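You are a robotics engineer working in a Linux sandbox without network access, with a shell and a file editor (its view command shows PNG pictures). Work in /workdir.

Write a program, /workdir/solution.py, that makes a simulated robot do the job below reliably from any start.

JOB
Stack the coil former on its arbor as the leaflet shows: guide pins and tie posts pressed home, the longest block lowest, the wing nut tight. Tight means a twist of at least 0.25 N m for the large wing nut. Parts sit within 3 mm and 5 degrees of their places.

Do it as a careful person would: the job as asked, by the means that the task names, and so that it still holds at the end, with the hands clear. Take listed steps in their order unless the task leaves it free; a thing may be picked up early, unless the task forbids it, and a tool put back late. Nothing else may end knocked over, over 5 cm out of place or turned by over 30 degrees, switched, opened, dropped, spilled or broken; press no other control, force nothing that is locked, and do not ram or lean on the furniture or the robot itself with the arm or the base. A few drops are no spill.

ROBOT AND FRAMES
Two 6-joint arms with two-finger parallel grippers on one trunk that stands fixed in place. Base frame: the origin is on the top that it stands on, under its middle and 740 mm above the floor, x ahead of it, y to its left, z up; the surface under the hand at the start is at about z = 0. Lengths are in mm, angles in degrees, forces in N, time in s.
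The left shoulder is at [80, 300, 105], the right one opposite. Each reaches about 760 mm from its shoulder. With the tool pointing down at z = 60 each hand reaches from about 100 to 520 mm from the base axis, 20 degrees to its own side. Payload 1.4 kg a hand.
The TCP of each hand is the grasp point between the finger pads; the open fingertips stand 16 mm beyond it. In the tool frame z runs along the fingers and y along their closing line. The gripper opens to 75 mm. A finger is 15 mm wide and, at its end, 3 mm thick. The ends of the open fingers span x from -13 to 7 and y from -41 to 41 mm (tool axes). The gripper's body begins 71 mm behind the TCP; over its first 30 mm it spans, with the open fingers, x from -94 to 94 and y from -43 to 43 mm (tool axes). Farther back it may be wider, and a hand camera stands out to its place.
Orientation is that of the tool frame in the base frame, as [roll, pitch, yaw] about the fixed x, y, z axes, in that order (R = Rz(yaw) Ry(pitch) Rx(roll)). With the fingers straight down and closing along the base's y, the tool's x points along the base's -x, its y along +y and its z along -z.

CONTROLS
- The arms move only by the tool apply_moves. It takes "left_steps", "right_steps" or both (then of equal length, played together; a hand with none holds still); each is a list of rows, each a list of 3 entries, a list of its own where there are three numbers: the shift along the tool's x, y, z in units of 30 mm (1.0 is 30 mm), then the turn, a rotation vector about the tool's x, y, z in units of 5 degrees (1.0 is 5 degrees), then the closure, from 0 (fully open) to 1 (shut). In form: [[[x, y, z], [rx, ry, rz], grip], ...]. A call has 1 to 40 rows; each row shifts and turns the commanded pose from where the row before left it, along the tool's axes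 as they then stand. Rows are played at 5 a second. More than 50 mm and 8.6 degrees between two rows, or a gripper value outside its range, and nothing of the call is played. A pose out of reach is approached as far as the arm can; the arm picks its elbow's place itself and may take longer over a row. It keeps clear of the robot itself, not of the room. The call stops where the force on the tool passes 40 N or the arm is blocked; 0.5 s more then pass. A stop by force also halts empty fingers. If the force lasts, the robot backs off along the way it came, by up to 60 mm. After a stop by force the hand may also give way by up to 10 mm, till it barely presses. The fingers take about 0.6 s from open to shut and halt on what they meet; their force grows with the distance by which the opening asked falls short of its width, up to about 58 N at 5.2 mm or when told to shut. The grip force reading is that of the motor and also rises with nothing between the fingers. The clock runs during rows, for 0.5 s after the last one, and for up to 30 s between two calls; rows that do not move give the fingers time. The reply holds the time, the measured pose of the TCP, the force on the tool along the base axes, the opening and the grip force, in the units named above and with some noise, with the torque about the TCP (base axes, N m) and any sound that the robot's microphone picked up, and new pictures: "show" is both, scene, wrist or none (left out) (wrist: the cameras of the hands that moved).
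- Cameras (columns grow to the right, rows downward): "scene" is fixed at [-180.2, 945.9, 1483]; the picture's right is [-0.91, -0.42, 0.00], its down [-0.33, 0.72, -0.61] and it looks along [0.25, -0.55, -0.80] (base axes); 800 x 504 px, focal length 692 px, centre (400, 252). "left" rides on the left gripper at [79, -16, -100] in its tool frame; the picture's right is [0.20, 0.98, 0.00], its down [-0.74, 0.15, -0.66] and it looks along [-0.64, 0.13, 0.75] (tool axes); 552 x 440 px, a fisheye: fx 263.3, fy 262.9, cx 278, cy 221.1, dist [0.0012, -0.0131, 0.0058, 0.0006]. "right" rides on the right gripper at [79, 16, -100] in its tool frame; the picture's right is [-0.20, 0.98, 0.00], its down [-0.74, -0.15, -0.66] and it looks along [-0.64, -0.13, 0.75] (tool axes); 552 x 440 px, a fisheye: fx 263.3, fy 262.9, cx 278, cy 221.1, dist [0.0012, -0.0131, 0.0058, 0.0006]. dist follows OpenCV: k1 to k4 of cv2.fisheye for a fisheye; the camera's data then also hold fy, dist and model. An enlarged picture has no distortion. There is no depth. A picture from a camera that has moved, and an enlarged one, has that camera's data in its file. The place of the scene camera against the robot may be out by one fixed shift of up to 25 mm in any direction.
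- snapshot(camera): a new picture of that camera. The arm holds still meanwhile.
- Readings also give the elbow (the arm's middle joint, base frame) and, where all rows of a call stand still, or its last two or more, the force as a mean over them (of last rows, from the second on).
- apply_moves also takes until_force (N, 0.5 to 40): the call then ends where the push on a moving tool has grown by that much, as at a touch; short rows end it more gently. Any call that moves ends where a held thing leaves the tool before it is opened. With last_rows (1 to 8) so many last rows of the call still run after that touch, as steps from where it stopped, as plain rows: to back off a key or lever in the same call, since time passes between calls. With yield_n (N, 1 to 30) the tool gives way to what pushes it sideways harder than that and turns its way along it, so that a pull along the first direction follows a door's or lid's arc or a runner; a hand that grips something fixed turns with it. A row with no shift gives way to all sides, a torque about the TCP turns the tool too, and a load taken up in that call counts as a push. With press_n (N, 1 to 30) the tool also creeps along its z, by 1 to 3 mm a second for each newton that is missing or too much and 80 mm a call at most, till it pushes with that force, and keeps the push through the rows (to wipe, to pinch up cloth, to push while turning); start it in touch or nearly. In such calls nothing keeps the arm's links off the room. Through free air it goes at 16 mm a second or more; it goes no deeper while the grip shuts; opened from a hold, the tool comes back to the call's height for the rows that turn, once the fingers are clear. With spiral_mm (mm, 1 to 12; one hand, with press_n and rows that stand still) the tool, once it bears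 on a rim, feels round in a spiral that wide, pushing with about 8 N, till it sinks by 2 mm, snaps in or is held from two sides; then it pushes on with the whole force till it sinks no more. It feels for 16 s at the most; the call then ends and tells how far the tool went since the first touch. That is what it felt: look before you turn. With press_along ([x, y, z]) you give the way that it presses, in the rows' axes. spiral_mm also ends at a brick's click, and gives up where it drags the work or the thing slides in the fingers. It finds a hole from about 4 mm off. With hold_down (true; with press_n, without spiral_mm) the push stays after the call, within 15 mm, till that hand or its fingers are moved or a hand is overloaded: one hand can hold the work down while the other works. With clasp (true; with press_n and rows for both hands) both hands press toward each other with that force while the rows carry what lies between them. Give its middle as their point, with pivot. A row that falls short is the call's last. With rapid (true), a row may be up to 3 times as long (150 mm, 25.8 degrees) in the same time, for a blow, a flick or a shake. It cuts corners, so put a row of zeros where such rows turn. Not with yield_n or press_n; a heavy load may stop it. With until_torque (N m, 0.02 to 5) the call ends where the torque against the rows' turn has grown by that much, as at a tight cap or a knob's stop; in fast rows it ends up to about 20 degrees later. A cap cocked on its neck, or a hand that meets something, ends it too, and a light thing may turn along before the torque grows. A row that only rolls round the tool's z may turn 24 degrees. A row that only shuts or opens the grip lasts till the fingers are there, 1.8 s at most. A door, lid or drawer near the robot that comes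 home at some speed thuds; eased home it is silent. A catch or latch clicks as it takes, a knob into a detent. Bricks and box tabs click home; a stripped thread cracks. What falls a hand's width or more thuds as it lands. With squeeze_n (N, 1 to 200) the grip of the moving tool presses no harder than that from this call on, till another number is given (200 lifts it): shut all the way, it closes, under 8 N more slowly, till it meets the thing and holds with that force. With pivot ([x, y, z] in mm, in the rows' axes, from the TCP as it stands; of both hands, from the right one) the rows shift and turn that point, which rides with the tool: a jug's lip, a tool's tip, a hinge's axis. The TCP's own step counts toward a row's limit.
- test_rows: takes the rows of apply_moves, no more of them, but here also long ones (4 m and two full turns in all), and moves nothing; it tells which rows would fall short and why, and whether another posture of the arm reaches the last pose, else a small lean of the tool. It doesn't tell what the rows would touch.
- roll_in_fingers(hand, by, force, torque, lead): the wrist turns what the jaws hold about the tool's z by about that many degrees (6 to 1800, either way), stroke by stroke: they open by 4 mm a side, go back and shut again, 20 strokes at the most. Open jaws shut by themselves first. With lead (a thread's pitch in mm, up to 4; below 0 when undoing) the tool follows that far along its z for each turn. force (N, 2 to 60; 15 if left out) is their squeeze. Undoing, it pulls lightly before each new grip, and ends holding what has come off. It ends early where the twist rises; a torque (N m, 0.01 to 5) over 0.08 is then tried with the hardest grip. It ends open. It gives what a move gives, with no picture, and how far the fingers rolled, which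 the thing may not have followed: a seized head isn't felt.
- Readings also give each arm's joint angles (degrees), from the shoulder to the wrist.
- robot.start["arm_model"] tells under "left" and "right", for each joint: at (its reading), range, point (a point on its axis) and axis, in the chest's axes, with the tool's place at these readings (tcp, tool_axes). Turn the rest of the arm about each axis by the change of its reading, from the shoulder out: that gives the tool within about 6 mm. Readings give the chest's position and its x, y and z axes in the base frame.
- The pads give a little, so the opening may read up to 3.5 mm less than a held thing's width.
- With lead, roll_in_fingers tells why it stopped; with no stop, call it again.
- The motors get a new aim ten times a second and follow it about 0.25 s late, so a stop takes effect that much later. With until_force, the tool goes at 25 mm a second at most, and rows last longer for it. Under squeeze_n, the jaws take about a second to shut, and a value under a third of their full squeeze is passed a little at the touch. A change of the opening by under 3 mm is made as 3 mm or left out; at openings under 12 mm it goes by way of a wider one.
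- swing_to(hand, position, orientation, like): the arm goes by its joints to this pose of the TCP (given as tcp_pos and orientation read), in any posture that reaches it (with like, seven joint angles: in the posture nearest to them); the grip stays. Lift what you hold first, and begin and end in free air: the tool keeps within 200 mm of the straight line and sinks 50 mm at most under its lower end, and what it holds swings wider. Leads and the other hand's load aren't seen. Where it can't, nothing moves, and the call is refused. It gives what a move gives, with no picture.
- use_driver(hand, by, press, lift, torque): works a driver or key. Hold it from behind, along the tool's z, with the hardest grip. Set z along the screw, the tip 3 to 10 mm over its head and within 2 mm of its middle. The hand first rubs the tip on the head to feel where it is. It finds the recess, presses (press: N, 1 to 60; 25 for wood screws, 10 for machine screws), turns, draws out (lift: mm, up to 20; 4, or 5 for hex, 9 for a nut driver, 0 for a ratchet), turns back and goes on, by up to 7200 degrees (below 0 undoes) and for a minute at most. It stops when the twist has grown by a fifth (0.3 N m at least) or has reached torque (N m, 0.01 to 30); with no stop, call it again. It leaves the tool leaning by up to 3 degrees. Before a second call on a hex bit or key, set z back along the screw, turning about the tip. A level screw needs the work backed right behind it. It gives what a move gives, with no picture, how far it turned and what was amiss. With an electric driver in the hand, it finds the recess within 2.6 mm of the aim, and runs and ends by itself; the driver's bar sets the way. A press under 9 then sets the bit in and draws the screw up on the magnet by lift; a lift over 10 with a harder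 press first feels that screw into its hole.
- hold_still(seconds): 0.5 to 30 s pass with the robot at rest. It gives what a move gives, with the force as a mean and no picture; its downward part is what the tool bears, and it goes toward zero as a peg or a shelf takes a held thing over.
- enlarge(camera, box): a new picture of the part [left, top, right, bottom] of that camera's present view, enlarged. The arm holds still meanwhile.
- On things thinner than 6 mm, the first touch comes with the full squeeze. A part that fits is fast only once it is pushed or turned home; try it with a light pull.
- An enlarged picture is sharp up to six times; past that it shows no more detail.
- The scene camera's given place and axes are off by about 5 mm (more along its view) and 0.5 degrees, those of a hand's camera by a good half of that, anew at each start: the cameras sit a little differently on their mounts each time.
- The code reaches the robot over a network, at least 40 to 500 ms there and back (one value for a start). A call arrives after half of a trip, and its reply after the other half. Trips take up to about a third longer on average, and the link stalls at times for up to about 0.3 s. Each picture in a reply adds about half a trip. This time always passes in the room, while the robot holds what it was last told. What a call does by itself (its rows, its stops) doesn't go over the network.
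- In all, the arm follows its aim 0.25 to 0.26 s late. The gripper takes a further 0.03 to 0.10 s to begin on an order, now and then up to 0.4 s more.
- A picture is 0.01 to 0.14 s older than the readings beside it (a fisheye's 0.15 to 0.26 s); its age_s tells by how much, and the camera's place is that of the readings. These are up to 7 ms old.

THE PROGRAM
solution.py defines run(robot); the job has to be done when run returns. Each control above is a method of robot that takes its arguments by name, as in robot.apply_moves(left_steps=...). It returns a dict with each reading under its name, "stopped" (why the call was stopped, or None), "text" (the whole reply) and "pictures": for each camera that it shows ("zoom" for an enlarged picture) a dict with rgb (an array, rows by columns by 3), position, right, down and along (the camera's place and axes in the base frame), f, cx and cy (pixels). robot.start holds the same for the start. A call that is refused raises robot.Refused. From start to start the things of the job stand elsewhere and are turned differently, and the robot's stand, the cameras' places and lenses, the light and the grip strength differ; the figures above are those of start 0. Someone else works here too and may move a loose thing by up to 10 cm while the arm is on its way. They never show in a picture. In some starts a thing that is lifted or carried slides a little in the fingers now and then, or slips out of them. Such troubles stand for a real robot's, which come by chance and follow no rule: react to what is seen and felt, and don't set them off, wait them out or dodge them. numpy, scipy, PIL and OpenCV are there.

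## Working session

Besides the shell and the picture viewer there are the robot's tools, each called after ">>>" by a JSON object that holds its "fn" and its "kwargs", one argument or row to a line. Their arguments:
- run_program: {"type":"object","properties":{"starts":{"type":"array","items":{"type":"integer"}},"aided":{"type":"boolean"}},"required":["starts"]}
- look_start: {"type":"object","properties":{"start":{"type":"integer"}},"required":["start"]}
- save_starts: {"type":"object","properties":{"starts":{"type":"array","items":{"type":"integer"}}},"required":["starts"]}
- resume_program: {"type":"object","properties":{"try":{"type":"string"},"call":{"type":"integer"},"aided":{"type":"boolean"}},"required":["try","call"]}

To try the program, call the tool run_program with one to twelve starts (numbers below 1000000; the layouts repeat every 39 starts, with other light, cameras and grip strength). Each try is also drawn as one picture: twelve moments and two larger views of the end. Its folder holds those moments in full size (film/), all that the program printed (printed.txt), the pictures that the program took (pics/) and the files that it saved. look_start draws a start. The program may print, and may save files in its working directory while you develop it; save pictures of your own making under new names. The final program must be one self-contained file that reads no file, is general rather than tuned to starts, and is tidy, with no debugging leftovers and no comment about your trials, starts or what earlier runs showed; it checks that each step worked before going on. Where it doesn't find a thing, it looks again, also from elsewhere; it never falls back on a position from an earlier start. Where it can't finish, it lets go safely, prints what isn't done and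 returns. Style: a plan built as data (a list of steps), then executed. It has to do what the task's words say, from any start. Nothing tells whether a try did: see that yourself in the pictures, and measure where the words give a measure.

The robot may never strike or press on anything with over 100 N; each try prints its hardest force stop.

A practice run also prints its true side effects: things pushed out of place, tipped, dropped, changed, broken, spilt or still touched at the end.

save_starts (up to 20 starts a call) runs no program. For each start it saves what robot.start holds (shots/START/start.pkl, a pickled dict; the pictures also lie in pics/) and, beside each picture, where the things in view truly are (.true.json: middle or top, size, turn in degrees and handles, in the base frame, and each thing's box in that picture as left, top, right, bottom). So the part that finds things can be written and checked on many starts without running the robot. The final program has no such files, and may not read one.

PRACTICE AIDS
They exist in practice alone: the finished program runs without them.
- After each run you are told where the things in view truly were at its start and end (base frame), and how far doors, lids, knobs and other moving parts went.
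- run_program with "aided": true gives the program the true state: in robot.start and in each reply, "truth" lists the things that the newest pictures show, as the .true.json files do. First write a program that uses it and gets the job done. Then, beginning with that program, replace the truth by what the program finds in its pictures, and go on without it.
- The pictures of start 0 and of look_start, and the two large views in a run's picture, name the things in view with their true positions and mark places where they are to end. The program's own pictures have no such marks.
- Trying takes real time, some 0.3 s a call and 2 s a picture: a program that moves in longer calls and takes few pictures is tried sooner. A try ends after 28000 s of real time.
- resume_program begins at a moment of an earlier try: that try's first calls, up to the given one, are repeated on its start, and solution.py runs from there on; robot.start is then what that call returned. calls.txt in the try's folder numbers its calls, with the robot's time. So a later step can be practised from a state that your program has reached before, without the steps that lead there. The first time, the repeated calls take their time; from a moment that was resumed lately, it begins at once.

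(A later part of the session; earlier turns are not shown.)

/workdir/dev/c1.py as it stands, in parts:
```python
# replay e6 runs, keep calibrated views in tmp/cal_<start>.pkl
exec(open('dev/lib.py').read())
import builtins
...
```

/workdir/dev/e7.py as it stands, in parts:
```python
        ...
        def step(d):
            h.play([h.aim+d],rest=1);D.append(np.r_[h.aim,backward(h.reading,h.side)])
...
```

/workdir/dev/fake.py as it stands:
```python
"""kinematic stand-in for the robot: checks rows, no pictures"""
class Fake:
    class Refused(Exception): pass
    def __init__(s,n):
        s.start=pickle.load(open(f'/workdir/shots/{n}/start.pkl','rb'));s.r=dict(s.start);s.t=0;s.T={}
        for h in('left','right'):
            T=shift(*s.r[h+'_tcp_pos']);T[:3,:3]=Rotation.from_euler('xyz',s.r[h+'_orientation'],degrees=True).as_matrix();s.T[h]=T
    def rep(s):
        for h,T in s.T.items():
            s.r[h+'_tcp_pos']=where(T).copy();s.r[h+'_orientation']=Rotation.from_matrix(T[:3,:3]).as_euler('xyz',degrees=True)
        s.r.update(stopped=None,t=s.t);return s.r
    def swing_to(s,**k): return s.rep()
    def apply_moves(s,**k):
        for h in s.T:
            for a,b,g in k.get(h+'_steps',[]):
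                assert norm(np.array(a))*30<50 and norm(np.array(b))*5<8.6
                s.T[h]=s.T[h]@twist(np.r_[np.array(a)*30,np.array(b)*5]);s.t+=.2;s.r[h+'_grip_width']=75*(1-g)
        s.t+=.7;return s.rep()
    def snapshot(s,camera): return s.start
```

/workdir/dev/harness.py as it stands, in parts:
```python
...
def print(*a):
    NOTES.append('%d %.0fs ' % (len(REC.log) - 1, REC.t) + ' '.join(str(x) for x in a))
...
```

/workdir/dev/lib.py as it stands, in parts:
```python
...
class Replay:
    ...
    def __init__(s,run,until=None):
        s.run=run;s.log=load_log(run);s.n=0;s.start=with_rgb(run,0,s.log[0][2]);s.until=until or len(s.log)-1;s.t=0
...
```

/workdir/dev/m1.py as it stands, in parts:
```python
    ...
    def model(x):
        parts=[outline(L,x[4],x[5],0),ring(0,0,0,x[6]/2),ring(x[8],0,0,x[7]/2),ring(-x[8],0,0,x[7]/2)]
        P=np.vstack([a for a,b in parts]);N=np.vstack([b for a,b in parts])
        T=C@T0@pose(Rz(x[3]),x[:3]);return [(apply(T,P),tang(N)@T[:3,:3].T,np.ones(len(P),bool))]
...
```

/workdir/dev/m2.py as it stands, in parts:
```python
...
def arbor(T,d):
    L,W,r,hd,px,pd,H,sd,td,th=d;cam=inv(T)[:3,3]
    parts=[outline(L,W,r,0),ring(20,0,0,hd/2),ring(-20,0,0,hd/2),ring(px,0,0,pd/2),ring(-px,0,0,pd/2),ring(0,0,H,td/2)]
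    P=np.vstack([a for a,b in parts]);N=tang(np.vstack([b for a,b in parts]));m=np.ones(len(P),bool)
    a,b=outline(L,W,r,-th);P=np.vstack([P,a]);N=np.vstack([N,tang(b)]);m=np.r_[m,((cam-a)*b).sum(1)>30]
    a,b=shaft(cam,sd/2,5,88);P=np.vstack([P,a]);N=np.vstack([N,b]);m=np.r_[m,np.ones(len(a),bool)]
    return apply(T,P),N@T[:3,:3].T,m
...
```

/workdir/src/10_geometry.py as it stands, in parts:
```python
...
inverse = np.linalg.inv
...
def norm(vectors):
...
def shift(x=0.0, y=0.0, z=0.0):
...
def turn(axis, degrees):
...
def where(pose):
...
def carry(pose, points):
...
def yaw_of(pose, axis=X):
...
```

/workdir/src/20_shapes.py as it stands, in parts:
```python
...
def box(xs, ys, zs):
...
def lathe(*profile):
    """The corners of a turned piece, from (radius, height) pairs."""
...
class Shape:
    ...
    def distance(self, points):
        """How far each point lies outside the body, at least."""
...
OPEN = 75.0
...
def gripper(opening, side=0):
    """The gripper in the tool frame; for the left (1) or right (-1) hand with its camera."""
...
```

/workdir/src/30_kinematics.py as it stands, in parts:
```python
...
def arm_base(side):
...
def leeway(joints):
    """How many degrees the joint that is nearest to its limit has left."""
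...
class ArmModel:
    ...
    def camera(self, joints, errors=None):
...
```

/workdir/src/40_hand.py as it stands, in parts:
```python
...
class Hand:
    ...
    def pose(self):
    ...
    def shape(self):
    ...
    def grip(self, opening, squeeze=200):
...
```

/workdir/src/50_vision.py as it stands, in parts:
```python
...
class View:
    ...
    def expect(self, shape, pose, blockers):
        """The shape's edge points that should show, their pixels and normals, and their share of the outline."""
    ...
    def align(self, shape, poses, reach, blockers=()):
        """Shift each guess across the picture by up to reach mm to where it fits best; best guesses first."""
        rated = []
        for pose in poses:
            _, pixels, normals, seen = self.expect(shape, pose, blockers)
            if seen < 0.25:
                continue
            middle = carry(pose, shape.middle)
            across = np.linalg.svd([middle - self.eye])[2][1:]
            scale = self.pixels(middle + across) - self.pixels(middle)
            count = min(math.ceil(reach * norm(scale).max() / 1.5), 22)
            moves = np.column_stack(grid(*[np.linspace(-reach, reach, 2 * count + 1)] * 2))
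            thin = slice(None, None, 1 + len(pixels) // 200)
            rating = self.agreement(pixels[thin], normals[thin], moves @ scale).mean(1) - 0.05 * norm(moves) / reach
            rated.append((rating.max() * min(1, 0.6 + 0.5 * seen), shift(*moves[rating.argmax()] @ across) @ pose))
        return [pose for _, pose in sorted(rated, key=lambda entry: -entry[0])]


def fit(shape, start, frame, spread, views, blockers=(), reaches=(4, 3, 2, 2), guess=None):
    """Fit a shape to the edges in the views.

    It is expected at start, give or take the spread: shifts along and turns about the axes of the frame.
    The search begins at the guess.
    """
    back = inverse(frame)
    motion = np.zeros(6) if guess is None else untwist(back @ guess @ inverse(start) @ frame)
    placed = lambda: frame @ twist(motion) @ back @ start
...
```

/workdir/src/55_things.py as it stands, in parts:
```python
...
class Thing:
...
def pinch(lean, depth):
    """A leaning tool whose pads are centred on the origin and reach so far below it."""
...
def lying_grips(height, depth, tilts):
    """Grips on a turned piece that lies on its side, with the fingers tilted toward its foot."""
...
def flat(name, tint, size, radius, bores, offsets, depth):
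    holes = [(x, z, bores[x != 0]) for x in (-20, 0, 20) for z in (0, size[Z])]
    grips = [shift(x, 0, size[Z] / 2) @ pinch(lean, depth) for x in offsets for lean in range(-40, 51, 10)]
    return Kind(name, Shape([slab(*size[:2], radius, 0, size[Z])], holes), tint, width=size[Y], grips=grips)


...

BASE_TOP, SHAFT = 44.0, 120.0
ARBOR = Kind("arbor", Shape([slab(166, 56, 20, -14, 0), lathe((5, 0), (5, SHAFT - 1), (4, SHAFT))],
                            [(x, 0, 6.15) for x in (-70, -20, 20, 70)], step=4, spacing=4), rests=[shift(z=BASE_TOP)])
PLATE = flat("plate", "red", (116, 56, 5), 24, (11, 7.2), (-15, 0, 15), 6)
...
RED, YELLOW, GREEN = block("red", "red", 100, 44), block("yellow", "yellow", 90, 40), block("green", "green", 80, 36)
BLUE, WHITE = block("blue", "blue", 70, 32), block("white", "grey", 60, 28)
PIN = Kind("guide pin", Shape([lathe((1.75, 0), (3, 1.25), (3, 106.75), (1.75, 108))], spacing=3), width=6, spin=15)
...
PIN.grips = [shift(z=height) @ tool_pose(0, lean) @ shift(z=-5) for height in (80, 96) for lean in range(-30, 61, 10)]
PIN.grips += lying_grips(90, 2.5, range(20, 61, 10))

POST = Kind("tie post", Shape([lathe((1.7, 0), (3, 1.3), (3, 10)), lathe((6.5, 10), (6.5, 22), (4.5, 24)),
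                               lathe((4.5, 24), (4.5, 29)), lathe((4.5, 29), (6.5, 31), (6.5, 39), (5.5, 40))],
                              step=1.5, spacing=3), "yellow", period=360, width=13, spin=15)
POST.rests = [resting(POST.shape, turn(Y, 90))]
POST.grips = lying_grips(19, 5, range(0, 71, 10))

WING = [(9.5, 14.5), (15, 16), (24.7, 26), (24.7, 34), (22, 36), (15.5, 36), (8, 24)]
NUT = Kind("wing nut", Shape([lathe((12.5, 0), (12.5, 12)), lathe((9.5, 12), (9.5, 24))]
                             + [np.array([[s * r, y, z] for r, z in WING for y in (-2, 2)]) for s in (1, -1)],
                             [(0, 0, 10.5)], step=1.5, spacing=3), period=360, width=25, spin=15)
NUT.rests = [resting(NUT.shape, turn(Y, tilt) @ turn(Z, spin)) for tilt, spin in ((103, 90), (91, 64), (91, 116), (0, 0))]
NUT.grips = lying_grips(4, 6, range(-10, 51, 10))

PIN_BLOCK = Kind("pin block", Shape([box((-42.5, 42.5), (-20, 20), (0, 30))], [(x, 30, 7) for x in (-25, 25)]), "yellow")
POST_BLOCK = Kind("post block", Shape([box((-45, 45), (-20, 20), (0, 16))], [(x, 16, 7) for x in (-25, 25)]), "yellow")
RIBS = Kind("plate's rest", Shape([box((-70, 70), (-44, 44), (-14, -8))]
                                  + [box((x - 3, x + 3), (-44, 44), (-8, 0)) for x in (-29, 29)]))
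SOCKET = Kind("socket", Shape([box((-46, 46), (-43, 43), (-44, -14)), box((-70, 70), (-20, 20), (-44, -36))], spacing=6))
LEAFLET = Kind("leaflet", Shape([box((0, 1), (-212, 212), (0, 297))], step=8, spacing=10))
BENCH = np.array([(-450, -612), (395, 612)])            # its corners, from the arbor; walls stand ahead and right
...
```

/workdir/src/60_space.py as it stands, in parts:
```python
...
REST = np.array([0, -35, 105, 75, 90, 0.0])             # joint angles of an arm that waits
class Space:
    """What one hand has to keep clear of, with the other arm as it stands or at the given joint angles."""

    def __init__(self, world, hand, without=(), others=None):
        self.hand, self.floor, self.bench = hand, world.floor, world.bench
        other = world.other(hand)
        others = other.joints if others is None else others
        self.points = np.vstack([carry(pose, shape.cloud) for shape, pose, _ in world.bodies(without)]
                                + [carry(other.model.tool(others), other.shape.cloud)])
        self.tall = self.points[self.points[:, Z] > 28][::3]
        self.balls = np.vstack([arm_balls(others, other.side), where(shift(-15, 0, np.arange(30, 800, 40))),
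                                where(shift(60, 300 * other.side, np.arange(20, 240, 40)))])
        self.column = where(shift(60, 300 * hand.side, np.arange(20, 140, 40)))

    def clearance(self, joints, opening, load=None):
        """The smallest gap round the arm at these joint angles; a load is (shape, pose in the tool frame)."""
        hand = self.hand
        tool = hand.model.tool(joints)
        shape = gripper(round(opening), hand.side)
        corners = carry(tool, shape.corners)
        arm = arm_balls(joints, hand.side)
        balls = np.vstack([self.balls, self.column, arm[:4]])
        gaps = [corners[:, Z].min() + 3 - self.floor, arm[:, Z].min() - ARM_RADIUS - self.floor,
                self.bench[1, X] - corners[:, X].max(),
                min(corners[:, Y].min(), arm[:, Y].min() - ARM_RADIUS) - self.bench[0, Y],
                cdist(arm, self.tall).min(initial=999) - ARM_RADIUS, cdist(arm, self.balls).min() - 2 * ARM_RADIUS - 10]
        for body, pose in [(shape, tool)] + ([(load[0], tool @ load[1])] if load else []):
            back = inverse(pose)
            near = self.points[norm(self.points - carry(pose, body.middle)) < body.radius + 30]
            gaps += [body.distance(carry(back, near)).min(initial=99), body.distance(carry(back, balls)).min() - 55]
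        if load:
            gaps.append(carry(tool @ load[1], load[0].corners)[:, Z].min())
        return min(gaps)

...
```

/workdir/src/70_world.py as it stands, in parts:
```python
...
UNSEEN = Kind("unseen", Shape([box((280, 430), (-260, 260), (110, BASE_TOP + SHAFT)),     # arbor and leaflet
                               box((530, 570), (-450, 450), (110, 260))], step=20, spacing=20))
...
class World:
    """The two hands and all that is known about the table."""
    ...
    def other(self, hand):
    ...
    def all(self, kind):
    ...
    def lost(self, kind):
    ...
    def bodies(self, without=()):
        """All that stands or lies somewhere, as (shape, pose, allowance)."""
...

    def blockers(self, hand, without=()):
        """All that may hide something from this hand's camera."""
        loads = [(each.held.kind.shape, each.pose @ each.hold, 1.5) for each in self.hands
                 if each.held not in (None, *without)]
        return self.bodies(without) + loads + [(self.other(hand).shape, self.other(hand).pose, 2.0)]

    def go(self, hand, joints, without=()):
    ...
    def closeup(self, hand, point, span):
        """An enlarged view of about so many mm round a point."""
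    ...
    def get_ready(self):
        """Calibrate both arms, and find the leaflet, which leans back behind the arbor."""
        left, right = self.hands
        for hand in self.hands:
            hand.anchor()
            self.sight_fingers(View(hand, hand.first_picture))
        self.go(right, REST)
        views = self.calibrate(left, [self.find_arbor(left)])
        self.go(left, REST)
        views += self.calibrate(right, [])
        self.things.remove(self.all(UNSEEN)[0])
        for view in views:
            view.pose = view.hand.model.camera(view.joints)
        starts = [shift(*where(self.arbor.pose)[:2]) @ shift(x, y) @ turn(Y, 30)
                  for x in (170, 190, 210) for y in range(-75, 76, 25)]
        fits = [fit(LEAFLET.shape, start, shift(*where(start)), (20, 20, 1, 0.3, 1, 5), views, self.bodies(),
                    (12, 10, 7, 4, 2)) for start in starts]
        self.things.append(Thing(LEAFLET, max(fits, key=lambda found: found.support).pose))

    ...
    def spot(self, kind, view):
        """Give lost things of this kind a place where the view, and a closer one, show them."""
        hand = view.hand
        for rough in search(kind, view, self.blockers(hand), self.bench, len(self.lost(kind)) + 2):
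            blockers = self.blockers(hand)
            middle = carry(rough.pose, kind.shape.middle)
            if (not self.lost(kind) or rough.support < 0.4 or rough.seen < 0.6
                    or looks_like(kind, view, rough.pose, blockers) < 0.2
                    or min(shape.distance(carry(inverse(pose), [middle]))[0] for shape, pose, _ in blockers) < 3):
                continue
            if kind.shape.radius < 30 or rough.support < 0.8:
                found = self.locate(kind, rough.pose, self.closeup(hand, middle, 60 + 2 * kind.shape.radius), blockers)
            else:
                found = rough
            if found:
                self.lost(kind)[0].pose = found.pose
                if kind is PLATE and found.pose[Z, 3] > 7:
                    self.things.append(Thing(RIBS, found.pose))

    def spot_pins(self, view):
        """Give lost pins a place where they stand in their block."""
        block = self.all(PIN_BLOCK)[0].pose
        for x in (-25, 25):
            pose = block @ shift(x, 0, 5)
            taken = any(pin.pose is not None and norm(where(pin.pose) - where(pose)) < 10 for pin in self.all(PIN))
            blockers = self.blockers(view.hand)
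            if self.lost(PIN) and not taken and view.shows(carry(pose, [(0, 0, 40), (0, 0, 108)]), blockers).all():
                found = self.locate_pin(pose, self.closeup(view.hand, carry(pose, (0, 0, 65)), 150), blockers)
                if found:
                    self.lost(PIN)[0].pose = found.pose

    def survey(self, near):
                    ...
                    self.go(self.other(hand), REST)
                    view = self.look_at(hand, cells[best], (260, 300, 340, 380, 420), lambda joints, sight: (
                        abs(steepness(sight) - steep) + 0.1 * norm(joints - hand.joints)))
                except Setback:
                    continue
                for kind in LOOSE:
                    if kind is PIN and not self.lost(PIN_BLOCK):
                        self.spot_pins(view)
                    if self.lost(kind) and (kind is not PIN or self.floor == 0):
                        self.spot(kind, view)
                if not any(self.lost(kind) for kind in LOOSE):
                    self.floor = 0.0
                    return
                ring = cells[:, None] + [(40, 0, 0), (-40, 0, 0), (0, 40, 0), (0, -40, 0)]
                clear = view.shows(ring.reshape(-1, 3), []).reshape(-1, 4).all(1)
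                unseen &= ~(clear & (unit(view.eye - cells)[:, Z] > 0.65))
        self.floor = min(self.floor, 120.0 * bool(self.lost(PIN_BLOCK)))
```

```bash
cd /workdir
python3 - <<'E'
p='src/55_things.py';s=open(p).read()
s=s.replace("BASE_TOP, SHAFT = 44.0, 120.0","BASE_TOP, SHAFT = 48.0, 120.0")
s=s.replace("box((-46, 46), (-43, 43), (-44, -14)), box((-70, 70), (-20, 20), (-44, -36))","box((-46, 46), (-41, 41), (-48, -14)), box((-70, 70), (-20, 20), (-48, -40))")
s=s.replace("WING = [(9.5, 14.5), (15, 16), (24.7, 26), (24.7, 34), (22, 36), (15.5, 36), (8, 24)]","WING = [(8, 13), (16, 16), (25, 25.6), (25, 34), (21.3, 36), (15.4, 35.7), (6.8, 22.6)]")
s=s.replace("lathe((9.5, 12), (9.5, 24))]","lathe((9.6, 12), (9.6, 23))]").replace("for y in (-2, 2)]","for y in (-1.5, 1.5)]").replace("[(0, 0, 10.5)]","[(0, 0, 11.8)]")
s=s.replace("(91, 64), (91, 116)","(91, 67), (91, 113)")
s=s.replace("POST.grips = lying_grips(19, 5, range(0, 71, 10))","POST.grips = lying_grips(20, 5, range(0, 41, 5))")
s=s.replace("NUT.grips = lying_grips(4, 6, range(-10, 51, 10))","NUT.grips = lying_grips(4, 6, range(-10, 41, 10))")
s=s.replace("range(20, 61, 10))","range(20, 41, 10))").replace("for lean in range(-40, 51, 10)]","for lean in range(-30, 41, 10)]")
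open(p,'w').write(s)

p='src/50_vision.py';s=open(p).read()
s=s.replace("            if seen < 0.25:\n                continue\n            middle = carry(pose, shape.middle)\n","            if len(points) < 15:\n                continue\n            middle = carry(pose, points.mean(0))\n").replace("            _, pixels, normals, seen = self.expect(shape, pose, blockers)","            points, pixels, normals, seen = self.expect(shape, pose, blockers)").replace("min(1, 0.6 + 0.5 * seen)","min(1, 0.4 + 0.8 * seen)")
s=s.replace("reaches=(4, 3, 2, 2)","reaches=(6, 4, 3, 2, 2)")
open(p,'w').write(s)

p='src/60_space.py';s=open(p).read()
s=s.replace("def __init__(self, world, hand, without=(), others=None):\n        self.hand, self.floor, self.bench = hand, world.floor, world.bench\n","def __init__(self, world, hand, without=(), others=None, floor=None):\n        self.hand, self.bench = hand, world.bench\n        self.floor = world.floor if floor is None else floor\n")
s=s.replace("gaps = [corners[:, Z].min() + 3 - self.floor, arm","lowest = (corners[:, Z] + np.where(shape.corners[:, Z] > 0, 7, -2)).min()      # fingertips may go lowest\n        gaps = [lowest - self.floor, arm")
s+='''    def best_way(self, tools, rises, opening, bonus=0.0):
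        """Of these tool poses, the one with the most room at each of the rises above it; as (rating, index)."""
        joints = self.hand.model.joints(shift(z=rises)[:, None] @ tools)
        room = leeway(joints).min(0)
        ratings = np.where(room > 3, np.minimum(room, 15) + bonus, -np.inf)
        best = (-np.inf, None)
        for n in np.argsort(-ratings):
            if ratings[n] <= best[0]:
                break
            gap = 8.0
            for posture in joints[:, n]:
                gap = min(gap, self.clearance(posture, opening)) if gap >= 2 else gap
            if gap >= 2 and ratings[n] + 3 * (gap - 8) > best[0]:
                best = (ratings[n] + 3 * (gap - 8), n)
        return best


'''
s=s.replace("from\")\n\n\n    def best_way","from\")\n\n    def best_way")
open(p,'w').write(s)

p='src/70_world.py';s=open(p).read()
s=s.replace('''    def blockers(self, hand, without=()):
        """All that may hide something from this hand's camera."""
        loads = [(each.held.kind.shape, each.pose @ each.hold, 1.5) for each in self.hands
                 if each.held not in (None, *without)]
        return self.bodies(without) + loads + [(self.other(hand).shape, self.other(hand).pose, 2.0)]
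''','''    def blockers(self, *without):
        """All that may hide something from a camera."""
        loads = [(hand.held.kind.shape, hand.pose @ hand.hold, 1.5) for hand in self.hands
                 if hand.held not in (None, *without)]
        return self.bodies(without) + loads + [(gripper(round(hand.opening)), hand.pose, 1.0) for hand in self.hands]
''')
s=s.replace("self.blockers(hand)","self.blockers()").replace("self.blockers(view.hand)","self.blockers()")
s=s.replace("self.floor == 0)","self.floor < 120)").replace("self.floor = 0.0\n","self.floor = 10.0\n").replace("self.floor = min(self.floor, 120.0 * bool(self.lost(PIN_BLOCK)))","if not self.lost(PIN_BLOCK):\n            self.floor = 10.0")
s=s.replace("self.closeup(hand, middle, 60 + 2 * kind.shape.radius)","self.closeup(hand, middle, 200)").replace("(0, 0, 65)), 150)","(0, 0, 65)), 180)").replace("range(-75, 76, 25)","range(-100, 101, 25)")
open(p,'w').write(s)
E
cat > src/75_grasps.py <<'E'
# ----------------------------------------------------------------------------------------------- choosing grips

ABOVE = 45.0                            # a hand looks at a thing from so far above its grip


@dataclass
class Step:
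    """One part and its seat.  Heights are those of the part's foot above the arbor's base."""
    action: object
    kind: Kind
    x: float                            # along the base
    rim: float                          # where it first meets the arbor
    free: float                         # at or below which it may be let go
    home: float                         # where it ends


@dataclass
class Grasp:
    rating: float
    hand: Hand = None
    thing: Thing = None
    grip: np.ndarray = None             # the tool in the thing's frame


@dataclass
class Placing:
    rating: float
    seat: np.ndarray = None             # the thing's pose at height zero
    low: float = None                   # how far down the hand can take it


def spins(kind):
    return turn(Z, np.arange(0, 360, kind.spin))


def ajar(kind, by):
    return min(kind.width + by, OPEN)


def plan_placing(space, arbor, step, grip):
    """How a hand with this grip best puts the part on the arbor."""
    seats = arbor @ shift(step.x) @ spins(step.kind)
    opening = ajar(step.kind, 8)
    rating, n = space.best_way(seats @ grip, np.linspace(step.free, step.rim + 25, 4), opening)
    if n is None:
        return Placing(rating)
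    low = step.free
    for height in np.arange(step.home, step.free, 3)[::-1]:
        joints = space.hand.model.joints(shift(z=height) @ seats[n] @ grip)
        if leeway(joints) < 3 or space.clearance(joints, opening) < 4:
            break
        low = height
    return Placing(rating - 0.3 * (low - step.home), seats[n], low)


def plan_picking(space, thing, grip):
    """How a hand best takes this grip on a thing."""
    kind = thing.kind
    grips = spins(kind) @ grip
    tools = thing.pose @ grips
    fingers_open = gripper(round(ajar(kind, 14)))
    fits = np.array([fingers_open.distance(carry(inverse(each), kind.shape.cloud)).min() > 1.5 for each in grips])
    level = np.where(fits & (abs(tools[:, Z, Y]) < 0.3), -30 * abs(tools[:, Z, Y]), -np.inf)
    rating, n = space.best_way(tools, np.linspace(0, ABOVE, 4), ajar(kind, 20), level)
    return Grasp(rating, space.hand, thing, None if n is None else grips[n])


E
cat > tmp/a.py <<'E'
exec(open('dev/lib.py').read());exec(open('dev/fake.py').read())
def truth_world(n):
    w=World(Fake(n));T=[]
    for f in glob.glob(f'shots/{n}/pics/*.true.json'):
        for t in json.load(open(f))['things']:
            if not any(o['name']==t['name'] and norm(np.subtract(o['centre'],t['centre']))<4 for o in T): T.append(t)
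    return w,T
w,T=truth_world(0)
for t in T[::3]: print(t)
E
python3 tmp/a.py
```

```text
{'name': 'cheek plate', 'centre': [330.0, 330.0, 17.0], 'size': [116.0, 56.0, 5.0], 'yaw': 9.0, 'tilt': 0, 'foot_top_z': [14.0, 19.0], 'box': [285, 354, 334, 383]}
{'name': 'yellow former block', 'centre': [350.0, -195.0, 6.0], 'size': [90.0, 40.0, 12.0], 'yaw': 139.0, 'tilt': 0, 'foot_top_z': [0.0, 12.0], 'box': [385, 200, 407, 227]}
{'name': 'cheek plate', 'centre': [469.0, 352.0, 17.0], 'size': [116.0, 56.0, 5.0], 'yaw': 9.0, 'tilt': 0, 'foot_top_z': [14.0, 19.0], 'box': [230, 340, 279, 368]}
{'name': 'white former block', 'centre': [189.0, -198.0, 6.0], 'size': [60.0, 28.0, 12.0], 'yaw': 64.0, 'tilt': 0, 'foot_top_z': [0.0, 12.0], 'box': [440, 223, 460, 240]}
{'name': 'guide pin', 'centre': [514.0, -162.0, 59.0], 'size': [6.0, 6.0, 108.0], 'yaw': -63.0, 'tilt': 2, 'foot_top_z': [5.0, 113.0], 'box': [335, 176, 339, 198]}
{'name': 'large wing nut', 'centre': [196.0, -28.0, 11.0], 'size': [50.0, 25.0, 36.0], 'yaw': -147.0, 'tilt': 91, 'foot_top_z': [-10.0, 33.0], 'box': [414, 268, 433, 283]}
```

```bash
cd /workdir; cat >> dev/lib.py <<'E'
def truth_world(n):
    """a World from the saved truth; the arbor's place is only guessed"""
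    w=World(Fake(n));T=[]
    for f in glob.glob(f'/workdir/shots/{n}/pics/*.true.json'):
        for t in json.load(open(f))['things']:
            if not any(o['name']==t['name'] and norm(np.subtract(o['centre'],t['centre']))<4 for o in T): T.append(t)
    K={'cheek':PLATE,'red':RED,'yellow':YELLOW,'green':GREEN,'blue':BLUE,'white':WHITE,'guide':PIN,'brass':POST,'large':NUT}
    w.things.remove(w.all(UNSEEN)[0]);w.floor=10.
    for t in T:
        k=K.get(t['name'].split()[0]);c=t['centre']
        if k is None or not w.lost(k): continue
        P=shift(c[0],c[1])@turn(Z,t['yaw']-90*(k in(NUT,POST)))@k.rests[int(k is NUT and t['tilt']<95)]
        w.lost(k)[0].pose=shift(c[0],c[1],5) if k is PIN else P
        if k is PLATE: w.things.append(Thing(RIBS,P))
    a,b=[where(t.pose) for t in w.all(PIN)];w.all(PIN_BLOCK)[0].pose=shift(*((a+b)/2)[:2])@turn(Z,np.degrees(np.arctan2(*(a-b)[1::-1])))
    c=np.mean([where(t.pose) for t in w.all(PLATE)],0);pts=np.vstack([carry(P,s.cloud) for s,P,_ in w.bodies()])
    def gap(x,y): return min(ARBOR.shape.distance(carry(inverse(shift(x,y,10)@turn(Z,90)),pts*[1,1,0])).min(),POST_BLOCK.shape.distance(carry(inverse(shift(x-105,y-55)@turn(Z,90)),pts*[1,1,0])).min(),20)-abs(y-c[1]+295)*.05-abs(x-385)*.05
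    x,y=max(((x,y) for x in(285,335,385) for y in c[1]-np.arange(250,345,10)),key=lambda p:gap(*p))
    w.arbor.pose=shift(x,y,BASE_TOP)@turn(Z,90);w.all(POST_BLOCK)[0].pose=shift(x-105,y-55)@turn(Z,90);w.bench=BENCH+[x,y]
    w.things.append(Thing(LEAFLET,shift(x+192,y)@turn(Y,30)))
    return w
E
cat > tmp/a.py <<'E'
exec(open('dev/lib.py').read());exec(open('dev/fake.py').read())
PLAN=[Step(0,PIN,x,0,-12,-12) for x in(-20,20)];z=0
for k in(RED,YELLOW,GREEN,BLUE,WHITE):
    PLAN+=[Step(0,PLATE,0,120,max(z,70),z),Step(0,k,0,120,max(z+5,70),z+5)];z+=17
PLAN+=[Step(0,PLATE,0,120,z,z),Step(0,NUT,0,120,114,114)]+[Step(0,POST,x,0,-10,-10) for x in(-70,70)]
for n in map(int,sys.argv[1:]):
    w=truth_world(n);t0=time.time();out=[]
    for step in PLAN:
        best=(-np.inf,)
        things=[t for t in w.all(step.kind) if not t.placed and t.pose is not None]
        if not things: out.append('-');continue
        pl=-np.inf
        for h in w.hands:
            S=Space(w,h,things,REST,0);SP={t:Space(w,h,[t],REST,0) for t in things}
            for g in step.kind.grips:
                p=plan_placing(S,w.arbor.pose,step,g);pl=max(pl,p.rating)
                if p.rating+15<=best[0]: continue
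                for t in things:
                    G=plan_picking(SP[t],t,g)
                    if G.rating+p.rating>best[0]: best=(G.rating+p.rating,G,p)
        if len(best)==1: out.append(f'{step.kind.name[:4].upper()}!{"" if pl>-99 else "place"}');t=things[0];t.pose=w.arbor.pose@shift(step.x,0,step.home)
        else:
            _,G,p=best;t=G.thing;t.pose=shift(z=step.home)@p.seat;lean=np.degrees(np.arccos(-G.grip[2,2]))
            out.append(f'{G.hand.name[0]}{lean:.0f}'+(f'v{p.low-step.home:.0f}' if p.low>step.home else '')+(f'({best[0]:.0f})' if best[0]<12 else ''))
        t.placed=True
    print(n,where(w.arbor.pose)[:2].round(),' '.join(out),'%.0fs'%(time.time()-t0),flush=True)
E
(python3 tmp/a.py $(seq 0 18) > tmp/o1 2>&1 &  python3 tmp/a.py $(seq 19 25) $(seq 27 38) > tmp/o2 2>&1; wait); cat tmp/o1 tmp/o2
```

```text
Still running in the background as job /tmp/bash_jobs.1000/6bb671e11500 (pid 3604).
```

```bash
cd /workdir; cat tmp/o1 tmp/o2; echo $OMP_NUM_THREADS; nproc
```

```text
0 [385. -46.] r70 l70 r40v9 r40v9 l40v3 l40v3 l40 r40v3 l40 BLUE! l40 l40 l40 l60 TIE ! TIE !place 40s
1 [385. -52.] r70 l70 l40v9 r40v3 l40v3 r30v3 l40 GREE! l40 r40v3 PLAT! r20(-14) PLAT! WING! r50(10) TIE !place 35s
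2 [385.  74.] r70 l70 l40v6 l40v9 l40v3 l30v3 l40 r40v3 l40 r40v3 l40 l40(11) l40 r50(-1) TIE !place TIE ! 40s
3 [ 385. -132.] r70 r60 r40v6(7) r40v9 r40v3(11) YELL! r40(12) r40v3 r40(12) r40v3 r40(12) r40(4) PLAT! WING! r50(11) TIE !place 28s
4 [335. -82.] r70 l70 l40v9 r40v3 l40v3 r30v12 r40 r40v3 l40 r40v3 l40 r40(5) l40 l60 r50 TIE !place 42s
5 [385. -27.] r70 l70 l40v6 r40v3 l40v3 r40v6 l40 GREE! l40 r40v3 l40 r40 l40 WING! r50 l50(-1) 34s
6 [335. -69.] r70 l70 l40v9 r40v9 l40v3 r20v3 l40 r40v3 l40 r20v3 PLAT! r40 PLAT! l60 TIE ! TIE !place 42s
7 [ 385. -104.] r70 r60 l40v9 r40v9 l40 r30v3 l40 r30v3 l40 r30v3 l40 r40(7) PLAT! r60 TIE ! TIE !place 35s
8 [ 385. -153.] r70 r60 r40v18(3) r40v9 r40v3(8) r30v3(12) r40(9) r40v3 PLAT! r40v3 PLAT! r40(2) PLAT! r60 r50(-3) TIE !place 27s
9 [ 385. -152.] r70 r60 r40v18(4) r30v3 r40v3(8) r30v3 r40(10) GREE! PLAT! r40v3 PLAT! WHIT! PLAT! l100 TIE !place TIE !place 21s
10 [385.  80.] r70 l70 l40v9 r40v3 l40v3 r40v3 l40 r40v3 l40 r40v3 l40 l20(-9) l40 WING! TIE !place TIE ! 47s
11 [385. -10.] r70 l70 l40v6 r40v9 l40v3 YELL! l40 l40v3 l40 r40v3 l40 r30(2) l40 r90 r50(11) l50(-18) 34s
12 [385.  14.] r60 l70 l40v6 r40v3 l40v3 r40v3 l40 GREE! l40 l40v3 l40(11) r40 PLAT! WING! TIE ! TIE ! 30s
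13 [285. -42.] r70 l70 r40v6 r40v3 l40v3 r30v3 l40 r40v3 r40 - PLAT! r30 PLAT! l90(8) TIE !place TIE !place 40s
14 [385.  83.] r60 l70 l40v9 r40v3 l40v3 r40v3 l40 r40v3 l40 l40v3 l40 r40(12) l40 l60 TIE !place l50 50s
19 [285.   4.] r70 l70 l40v9 r40v3 l40v3 l30v3 l40 r30v3 l30 r30v3 PLAT! WHIT! PLAT! l70 TIE ! TIE ! 47s
20 [385. -19.] r70 l70 l40v6 r40v3 l40v3 l40v9 l40 r40v3 l40 r40v3 l40 r40 l40 WING! TIE ! TIE ! 32s
21 [385. -50.] r70 l70 l40v9 r40v3 l40 r40v3 l40 r20v3 r40 BLUE! l40 l40 l40 r90 TIE !place TIE !place 35s
22 [ 385. -118.] r70 r60 r40v18(8) r30v3 r40v3 r40v6 r40 GREE! r40(6) r30v3 l40(6) r30(-5) PLAT! r50 TIE ! TIE !place 32s
23 [335. -24.] r70 l70 l40v6 l30v18(9) l40v3 l40v3 l40 r40v3 l40 r40v3 PLAT! r40 PLAT! WING! TIE ! - 32s
24 [385. 186.] r70 l70 PLAT! RED !place PLAT! YELL!place PLAT! GREE!place PLAT! BLUE!place PLAT! WHIT!place PLAT! l60 TIE !place TIE ! 13s
25 [385. -61.] r60 l70 l40v9 r40v9 l40v3 r40v6 r40 l40v3 l40 r40v3 PLAT! r40 PLAT! l90 TIE !place - 34s
27 [385. -25.] r70 l70 l40v9 RED ! l40v3 YELL! l40 l40v3 l40 BLUE! PLAT! r40 PLAT! r90 r50 l50(2) 35s
28 [385. -24.] r70 l70 l40v9 r40v3 l40v3 r40v3 l40 r40v3 l40 l40v3 PLAT! r40 PLAT! l70 TIE !place TIE ! 31s
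29 [385. -34.] r70 l70 l40v6 r40v27 l40v3 r40v3 l40 r40v3 l40 r40v3 l40(9) WHIT! PLAT! l100 TIE !place TIE !place 37s
30 [335. -43.] r70 l70 l40v9 r40v9 l40v3 r30v3 l40 GREE! l40 r40v3 PLAT! r40 PLAT! l60 r50(-9) TIE !place 36s
31 [385. -16.] r70 l70 l40v9 r40v3 l40v3 r40v3 l40 GREE! l40 r40v3 l40 r40 l40 WING! TIE !place TIE ! 37s
32 [335.  23.] r70 l70 l40v9 r40v3 l40v3 l40v3 l40 r40v3 l30 BLUE! PLAT! l40 PLAT! r100 TIE !place TIE ! 33s
33 [385.  50.] r70 l70 l40v9 r40v27 l40v3 r40v3 l40 GREE! l40 l40v3 l40 r40 l20(-5) WING! TIE !place l50 33s
34 [385. -16.] r70 l70 l40v9 r40v3 l40v3 YELL! l40 r40v3 l40 r30v3(6) l40 r30(2) PLAT! l90 TIE ! TIE ! 30s
35 [385. -80.] r70 l70 l40v6 r40v9 l40v3 r40v6 l40 r20v3 l40 BLUE! l40 r40(9) l40 l60 TIE !place TIE !place 47s

2
```

```bash
cd /workdir; sleep 100; cat > tmp/b.py <<'E'
exec(open('dev/lib.py').read());exec(open('dev/fake.py').read())
w=World(Fake(0));w.floor=0;w.bench=BENCH+[385,0]
def maps(kind,grips,step,rises,opening,stack):
  for ax in(285,385):
    row=[]
    for ay in(-200,-150,-100,-50,0,50,100,150,200):
        w.arbor.pose=shift(ax,ay,48)@turn(Z,90);w.bench=BENCH+[ax,ay];w.things=[w.arbor,Thing(LEAFLET,shift(ax+192,ay)@turn(Y,30)),Thing(POST_BLOCK,shift(ax-105,ay-55)@turn(Z,90))]
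        if stack: w.things+=[Thing(PLATE,w.arbor.pose@shift(z=17*i)) for i in range(6)]+[Thing(PIN,w.arbor.pose@shift(x,0,-12)) for x in(-20,20)]
        s=''
        for h in w.hands:
            S=Space(w,h,[],REST,0);best=-99
            for g in grips:
                tools=w.arbor.pose@shift(step)@spins(kind)@g;J=h.model.joints(shift(z=rises)[:,None]@tools);L=leeway(J).min(0)
                for n in np.argsort(-L):
                    if L[n]<=best or L[n]<-10: break
                    if min(S.clearance(q,opening) for q in J[:,n])>=2: best=L[n]
            s+=f'{h.name[0]}{best:.0f}' if best>-99 else ''
        row.append(f'{s:8s}')
    print(ax,*row)
for lean in(0,20,30,40,50):
    print('plate lean',lean);maps(PLATE,[shift(x,0,2.5)@pinch(lean,6) for x in(-15,15)],0,[90,128],64,False)
for hgt in(20,35):
  for name,k in(('cam up',0),('cam down',1)):
    for t in((40,) if k==0 else (20,30)):
        print('post',hgt,name,90-t);maps(POST,[lying_grips(hgt,5,[t])[k]],70,[-10,15],21,True)
E
OMP_NUM_THREADS=1 python3 tmp/b.py
```

```text
plate lean 0
285 r-2      r-2      r-3      r-6               l-6      l-3      l-2      l-2     
385 r-4      r-4      r-6      r-9               l-9      l-6      l-4      l-4     
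plate lean 20
285 r5       r8       l-0r10   l8r11    l11r11   l11r8    l10r-0   l8       l5      
385 r0       r2       r2       r1       l-3r-3   l1       l2       l2       l0      
plate lean 30
285 r7       l12r13   l19r18   l22r21   l22r22   l21r22   l18r19   l13r12   l7      
385 r3       r7       r10      l7r11    l11r11   l11r7    l10      l7       l3      
plate lean 40
285 l21r7    l33r17   l35r25   l35r31   l34r34   l31r35   l25r35   l17r33   l7r21   
385 r5       r12      l21r18   l23r22   l23r23   l22r23   l18r21   l12      l5      
plate lean 50
285 l46r6    l51r20   l51r32   l48r39   l44r44   l39r48   l32r51   l20r51   l6r46   
385 l6r5     l32r16   l40r25   l39r32   l37r37   l32r39   l25r40   l16r32   l5r6    
post 20 cam up 50
285                                     l4       l23      l29      l21      l12     
385                   l-10     l-0      l11      l24      l28      l21      l11     
post 20 cam down 70
285                                                                                 
385                                                                                 
post 20 cam down 60
285                                                                                 
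385                                                                                 
post 35 cam up 50
285          l-7      l2       l14      l28      l27      l29      l28      l18     
385 l-3      l4       l13      l24      l27      l24      l28      l28      l26     
post 35 cam down 70
285 l42      l36      l29      l23      l15      l13      l10      l9               
385 l50      l45      l39      l32      l25      l17      l11      l8       l8      
post 35 cam down 60
285 l48      l42      l37      l32      l25      l21      l21      l18      l5      
385 l53      l49      l44      l38      l32      l26      l21      l18      l18     
```

```bash
cd /workdir; sed -i 's/POST.grips = lying_grips(20, 5, range(0, 41, 5))/POST.grips = lying_grips(34, 5, (0, 10, 20, 25, 30, 35, 40))/; s/for lean in range(-30, 41, 10)\]/for lean in (-30, -15, 0, 15, 25, 30, 35, 40)]/' src/55_things.py; sed -i 's/step.rim + 25, 4)/step.rim + 10, 4)/' src/75_grasps.py; cat > tmp/b.py <<'E'
exec(open('dev/lib.py').read());exec(open('dev/fake.py').read())
ABOVE=35
for n in [i for i in range(39) if i!=26]:
    w=truth_world(n)
    for t in w.all(PIN): t.pose=None
    for t in w.things:
        if not len(t.kind.grips) or t.pose is None: continue
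        best=-np.inf;ik=-99
        for h in w.hands:
            S=Space(w,h,[t],REST,0)
            for g in t.kind.grips:
                if best>0: break
                best=max(best,plan_picking(S,t,g).rating)
                T=t.pose@spins(t.kind)@g;T=T[(abs(T[:,2,1])<.3)&(T[:,2,2]<0)];ik=max(ik,leeway(h.model.joints(T)).max())
        if best<-50:
            b=arm_base(np.sign(t.pose[1,3]));d=where(t.pose)-b;print(n,t.kind.name,where(t.pose)[:2].round(),'r',norm(d[:2]).round(),'off radial',((yaw_of(t.pose)-np.degrees(np.arctan2(d[1],d[0]))+90)%180-90).round(),'ik',round(ik),'rel arbor',(where(t.pose)-where(w.arbor.pose))[:2].round())
E
OMP_NUM_THREADS=1 python3 tmp/b.py
```

```text
9 green block [ 457. -113.] r 439.0 off radial 79.0 ik 50 rel arbor [72. 38.]
9 tie post [ 315. -185.] r 280.0 off radial -30.0 ik 41 rel arbor [-70. -33.]
10 tie post [338. -19.] r 396.0 off radial -77.0 ik 59 rel arbor [-47. -99.]
16 tie post [ 570. -256.] r 512.0 off radial 85.0 ik 35 rel arbor [ 235. -207.]
22 tie post [507.  -5.] r 536.0 off radial -43.0 ik -21 rel arbor [122. 114.]
23 wing nut [401.  -7.] r 450.0 off radial -11.0 ik 37 rel arbor [66. 17.]
24 tie post [318. 148.] r 300.0 off radial 63.0 ik 50 rel arbor [-67. -38.]
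27 red block [ 638. -283.] r 578.0 off radial 65.0 ik -99 rel arbor [ 253. -258.]
29 white block [454. -15.] r 486.0 off radial 37.0 ik 56 rel arbor [69. 20.]
31 wing nut [163. 212.] r 135.0 off radial -76.0 ik 28 rel arbor [-222.  228.]
31 tie post [172. -24.] r 298.0 off radial -66.0 ik 48 rel arbor [-213.   -8.]
33 wing nut [474.  29.] r 495.0 off radial -77.0 ik 65 rel arbor [ 89. -21.]
34 tie post [499.  80.] r 491.0 off radial -26.0 ik 0 rel arbor [114.  96.]
35 blue block [ 649. -316.] r 589.0 off radial -21.0 ik 46 rel arbor [ 264. -236.]
36 white block [458. -40.] r 475.0 off radial 59.0 ik 47 rel arbor [73. 20.]
37 tie post [458.   5.] r 496.0 off radial 85.0 ik 68 rel arbor [73. 48.]
```

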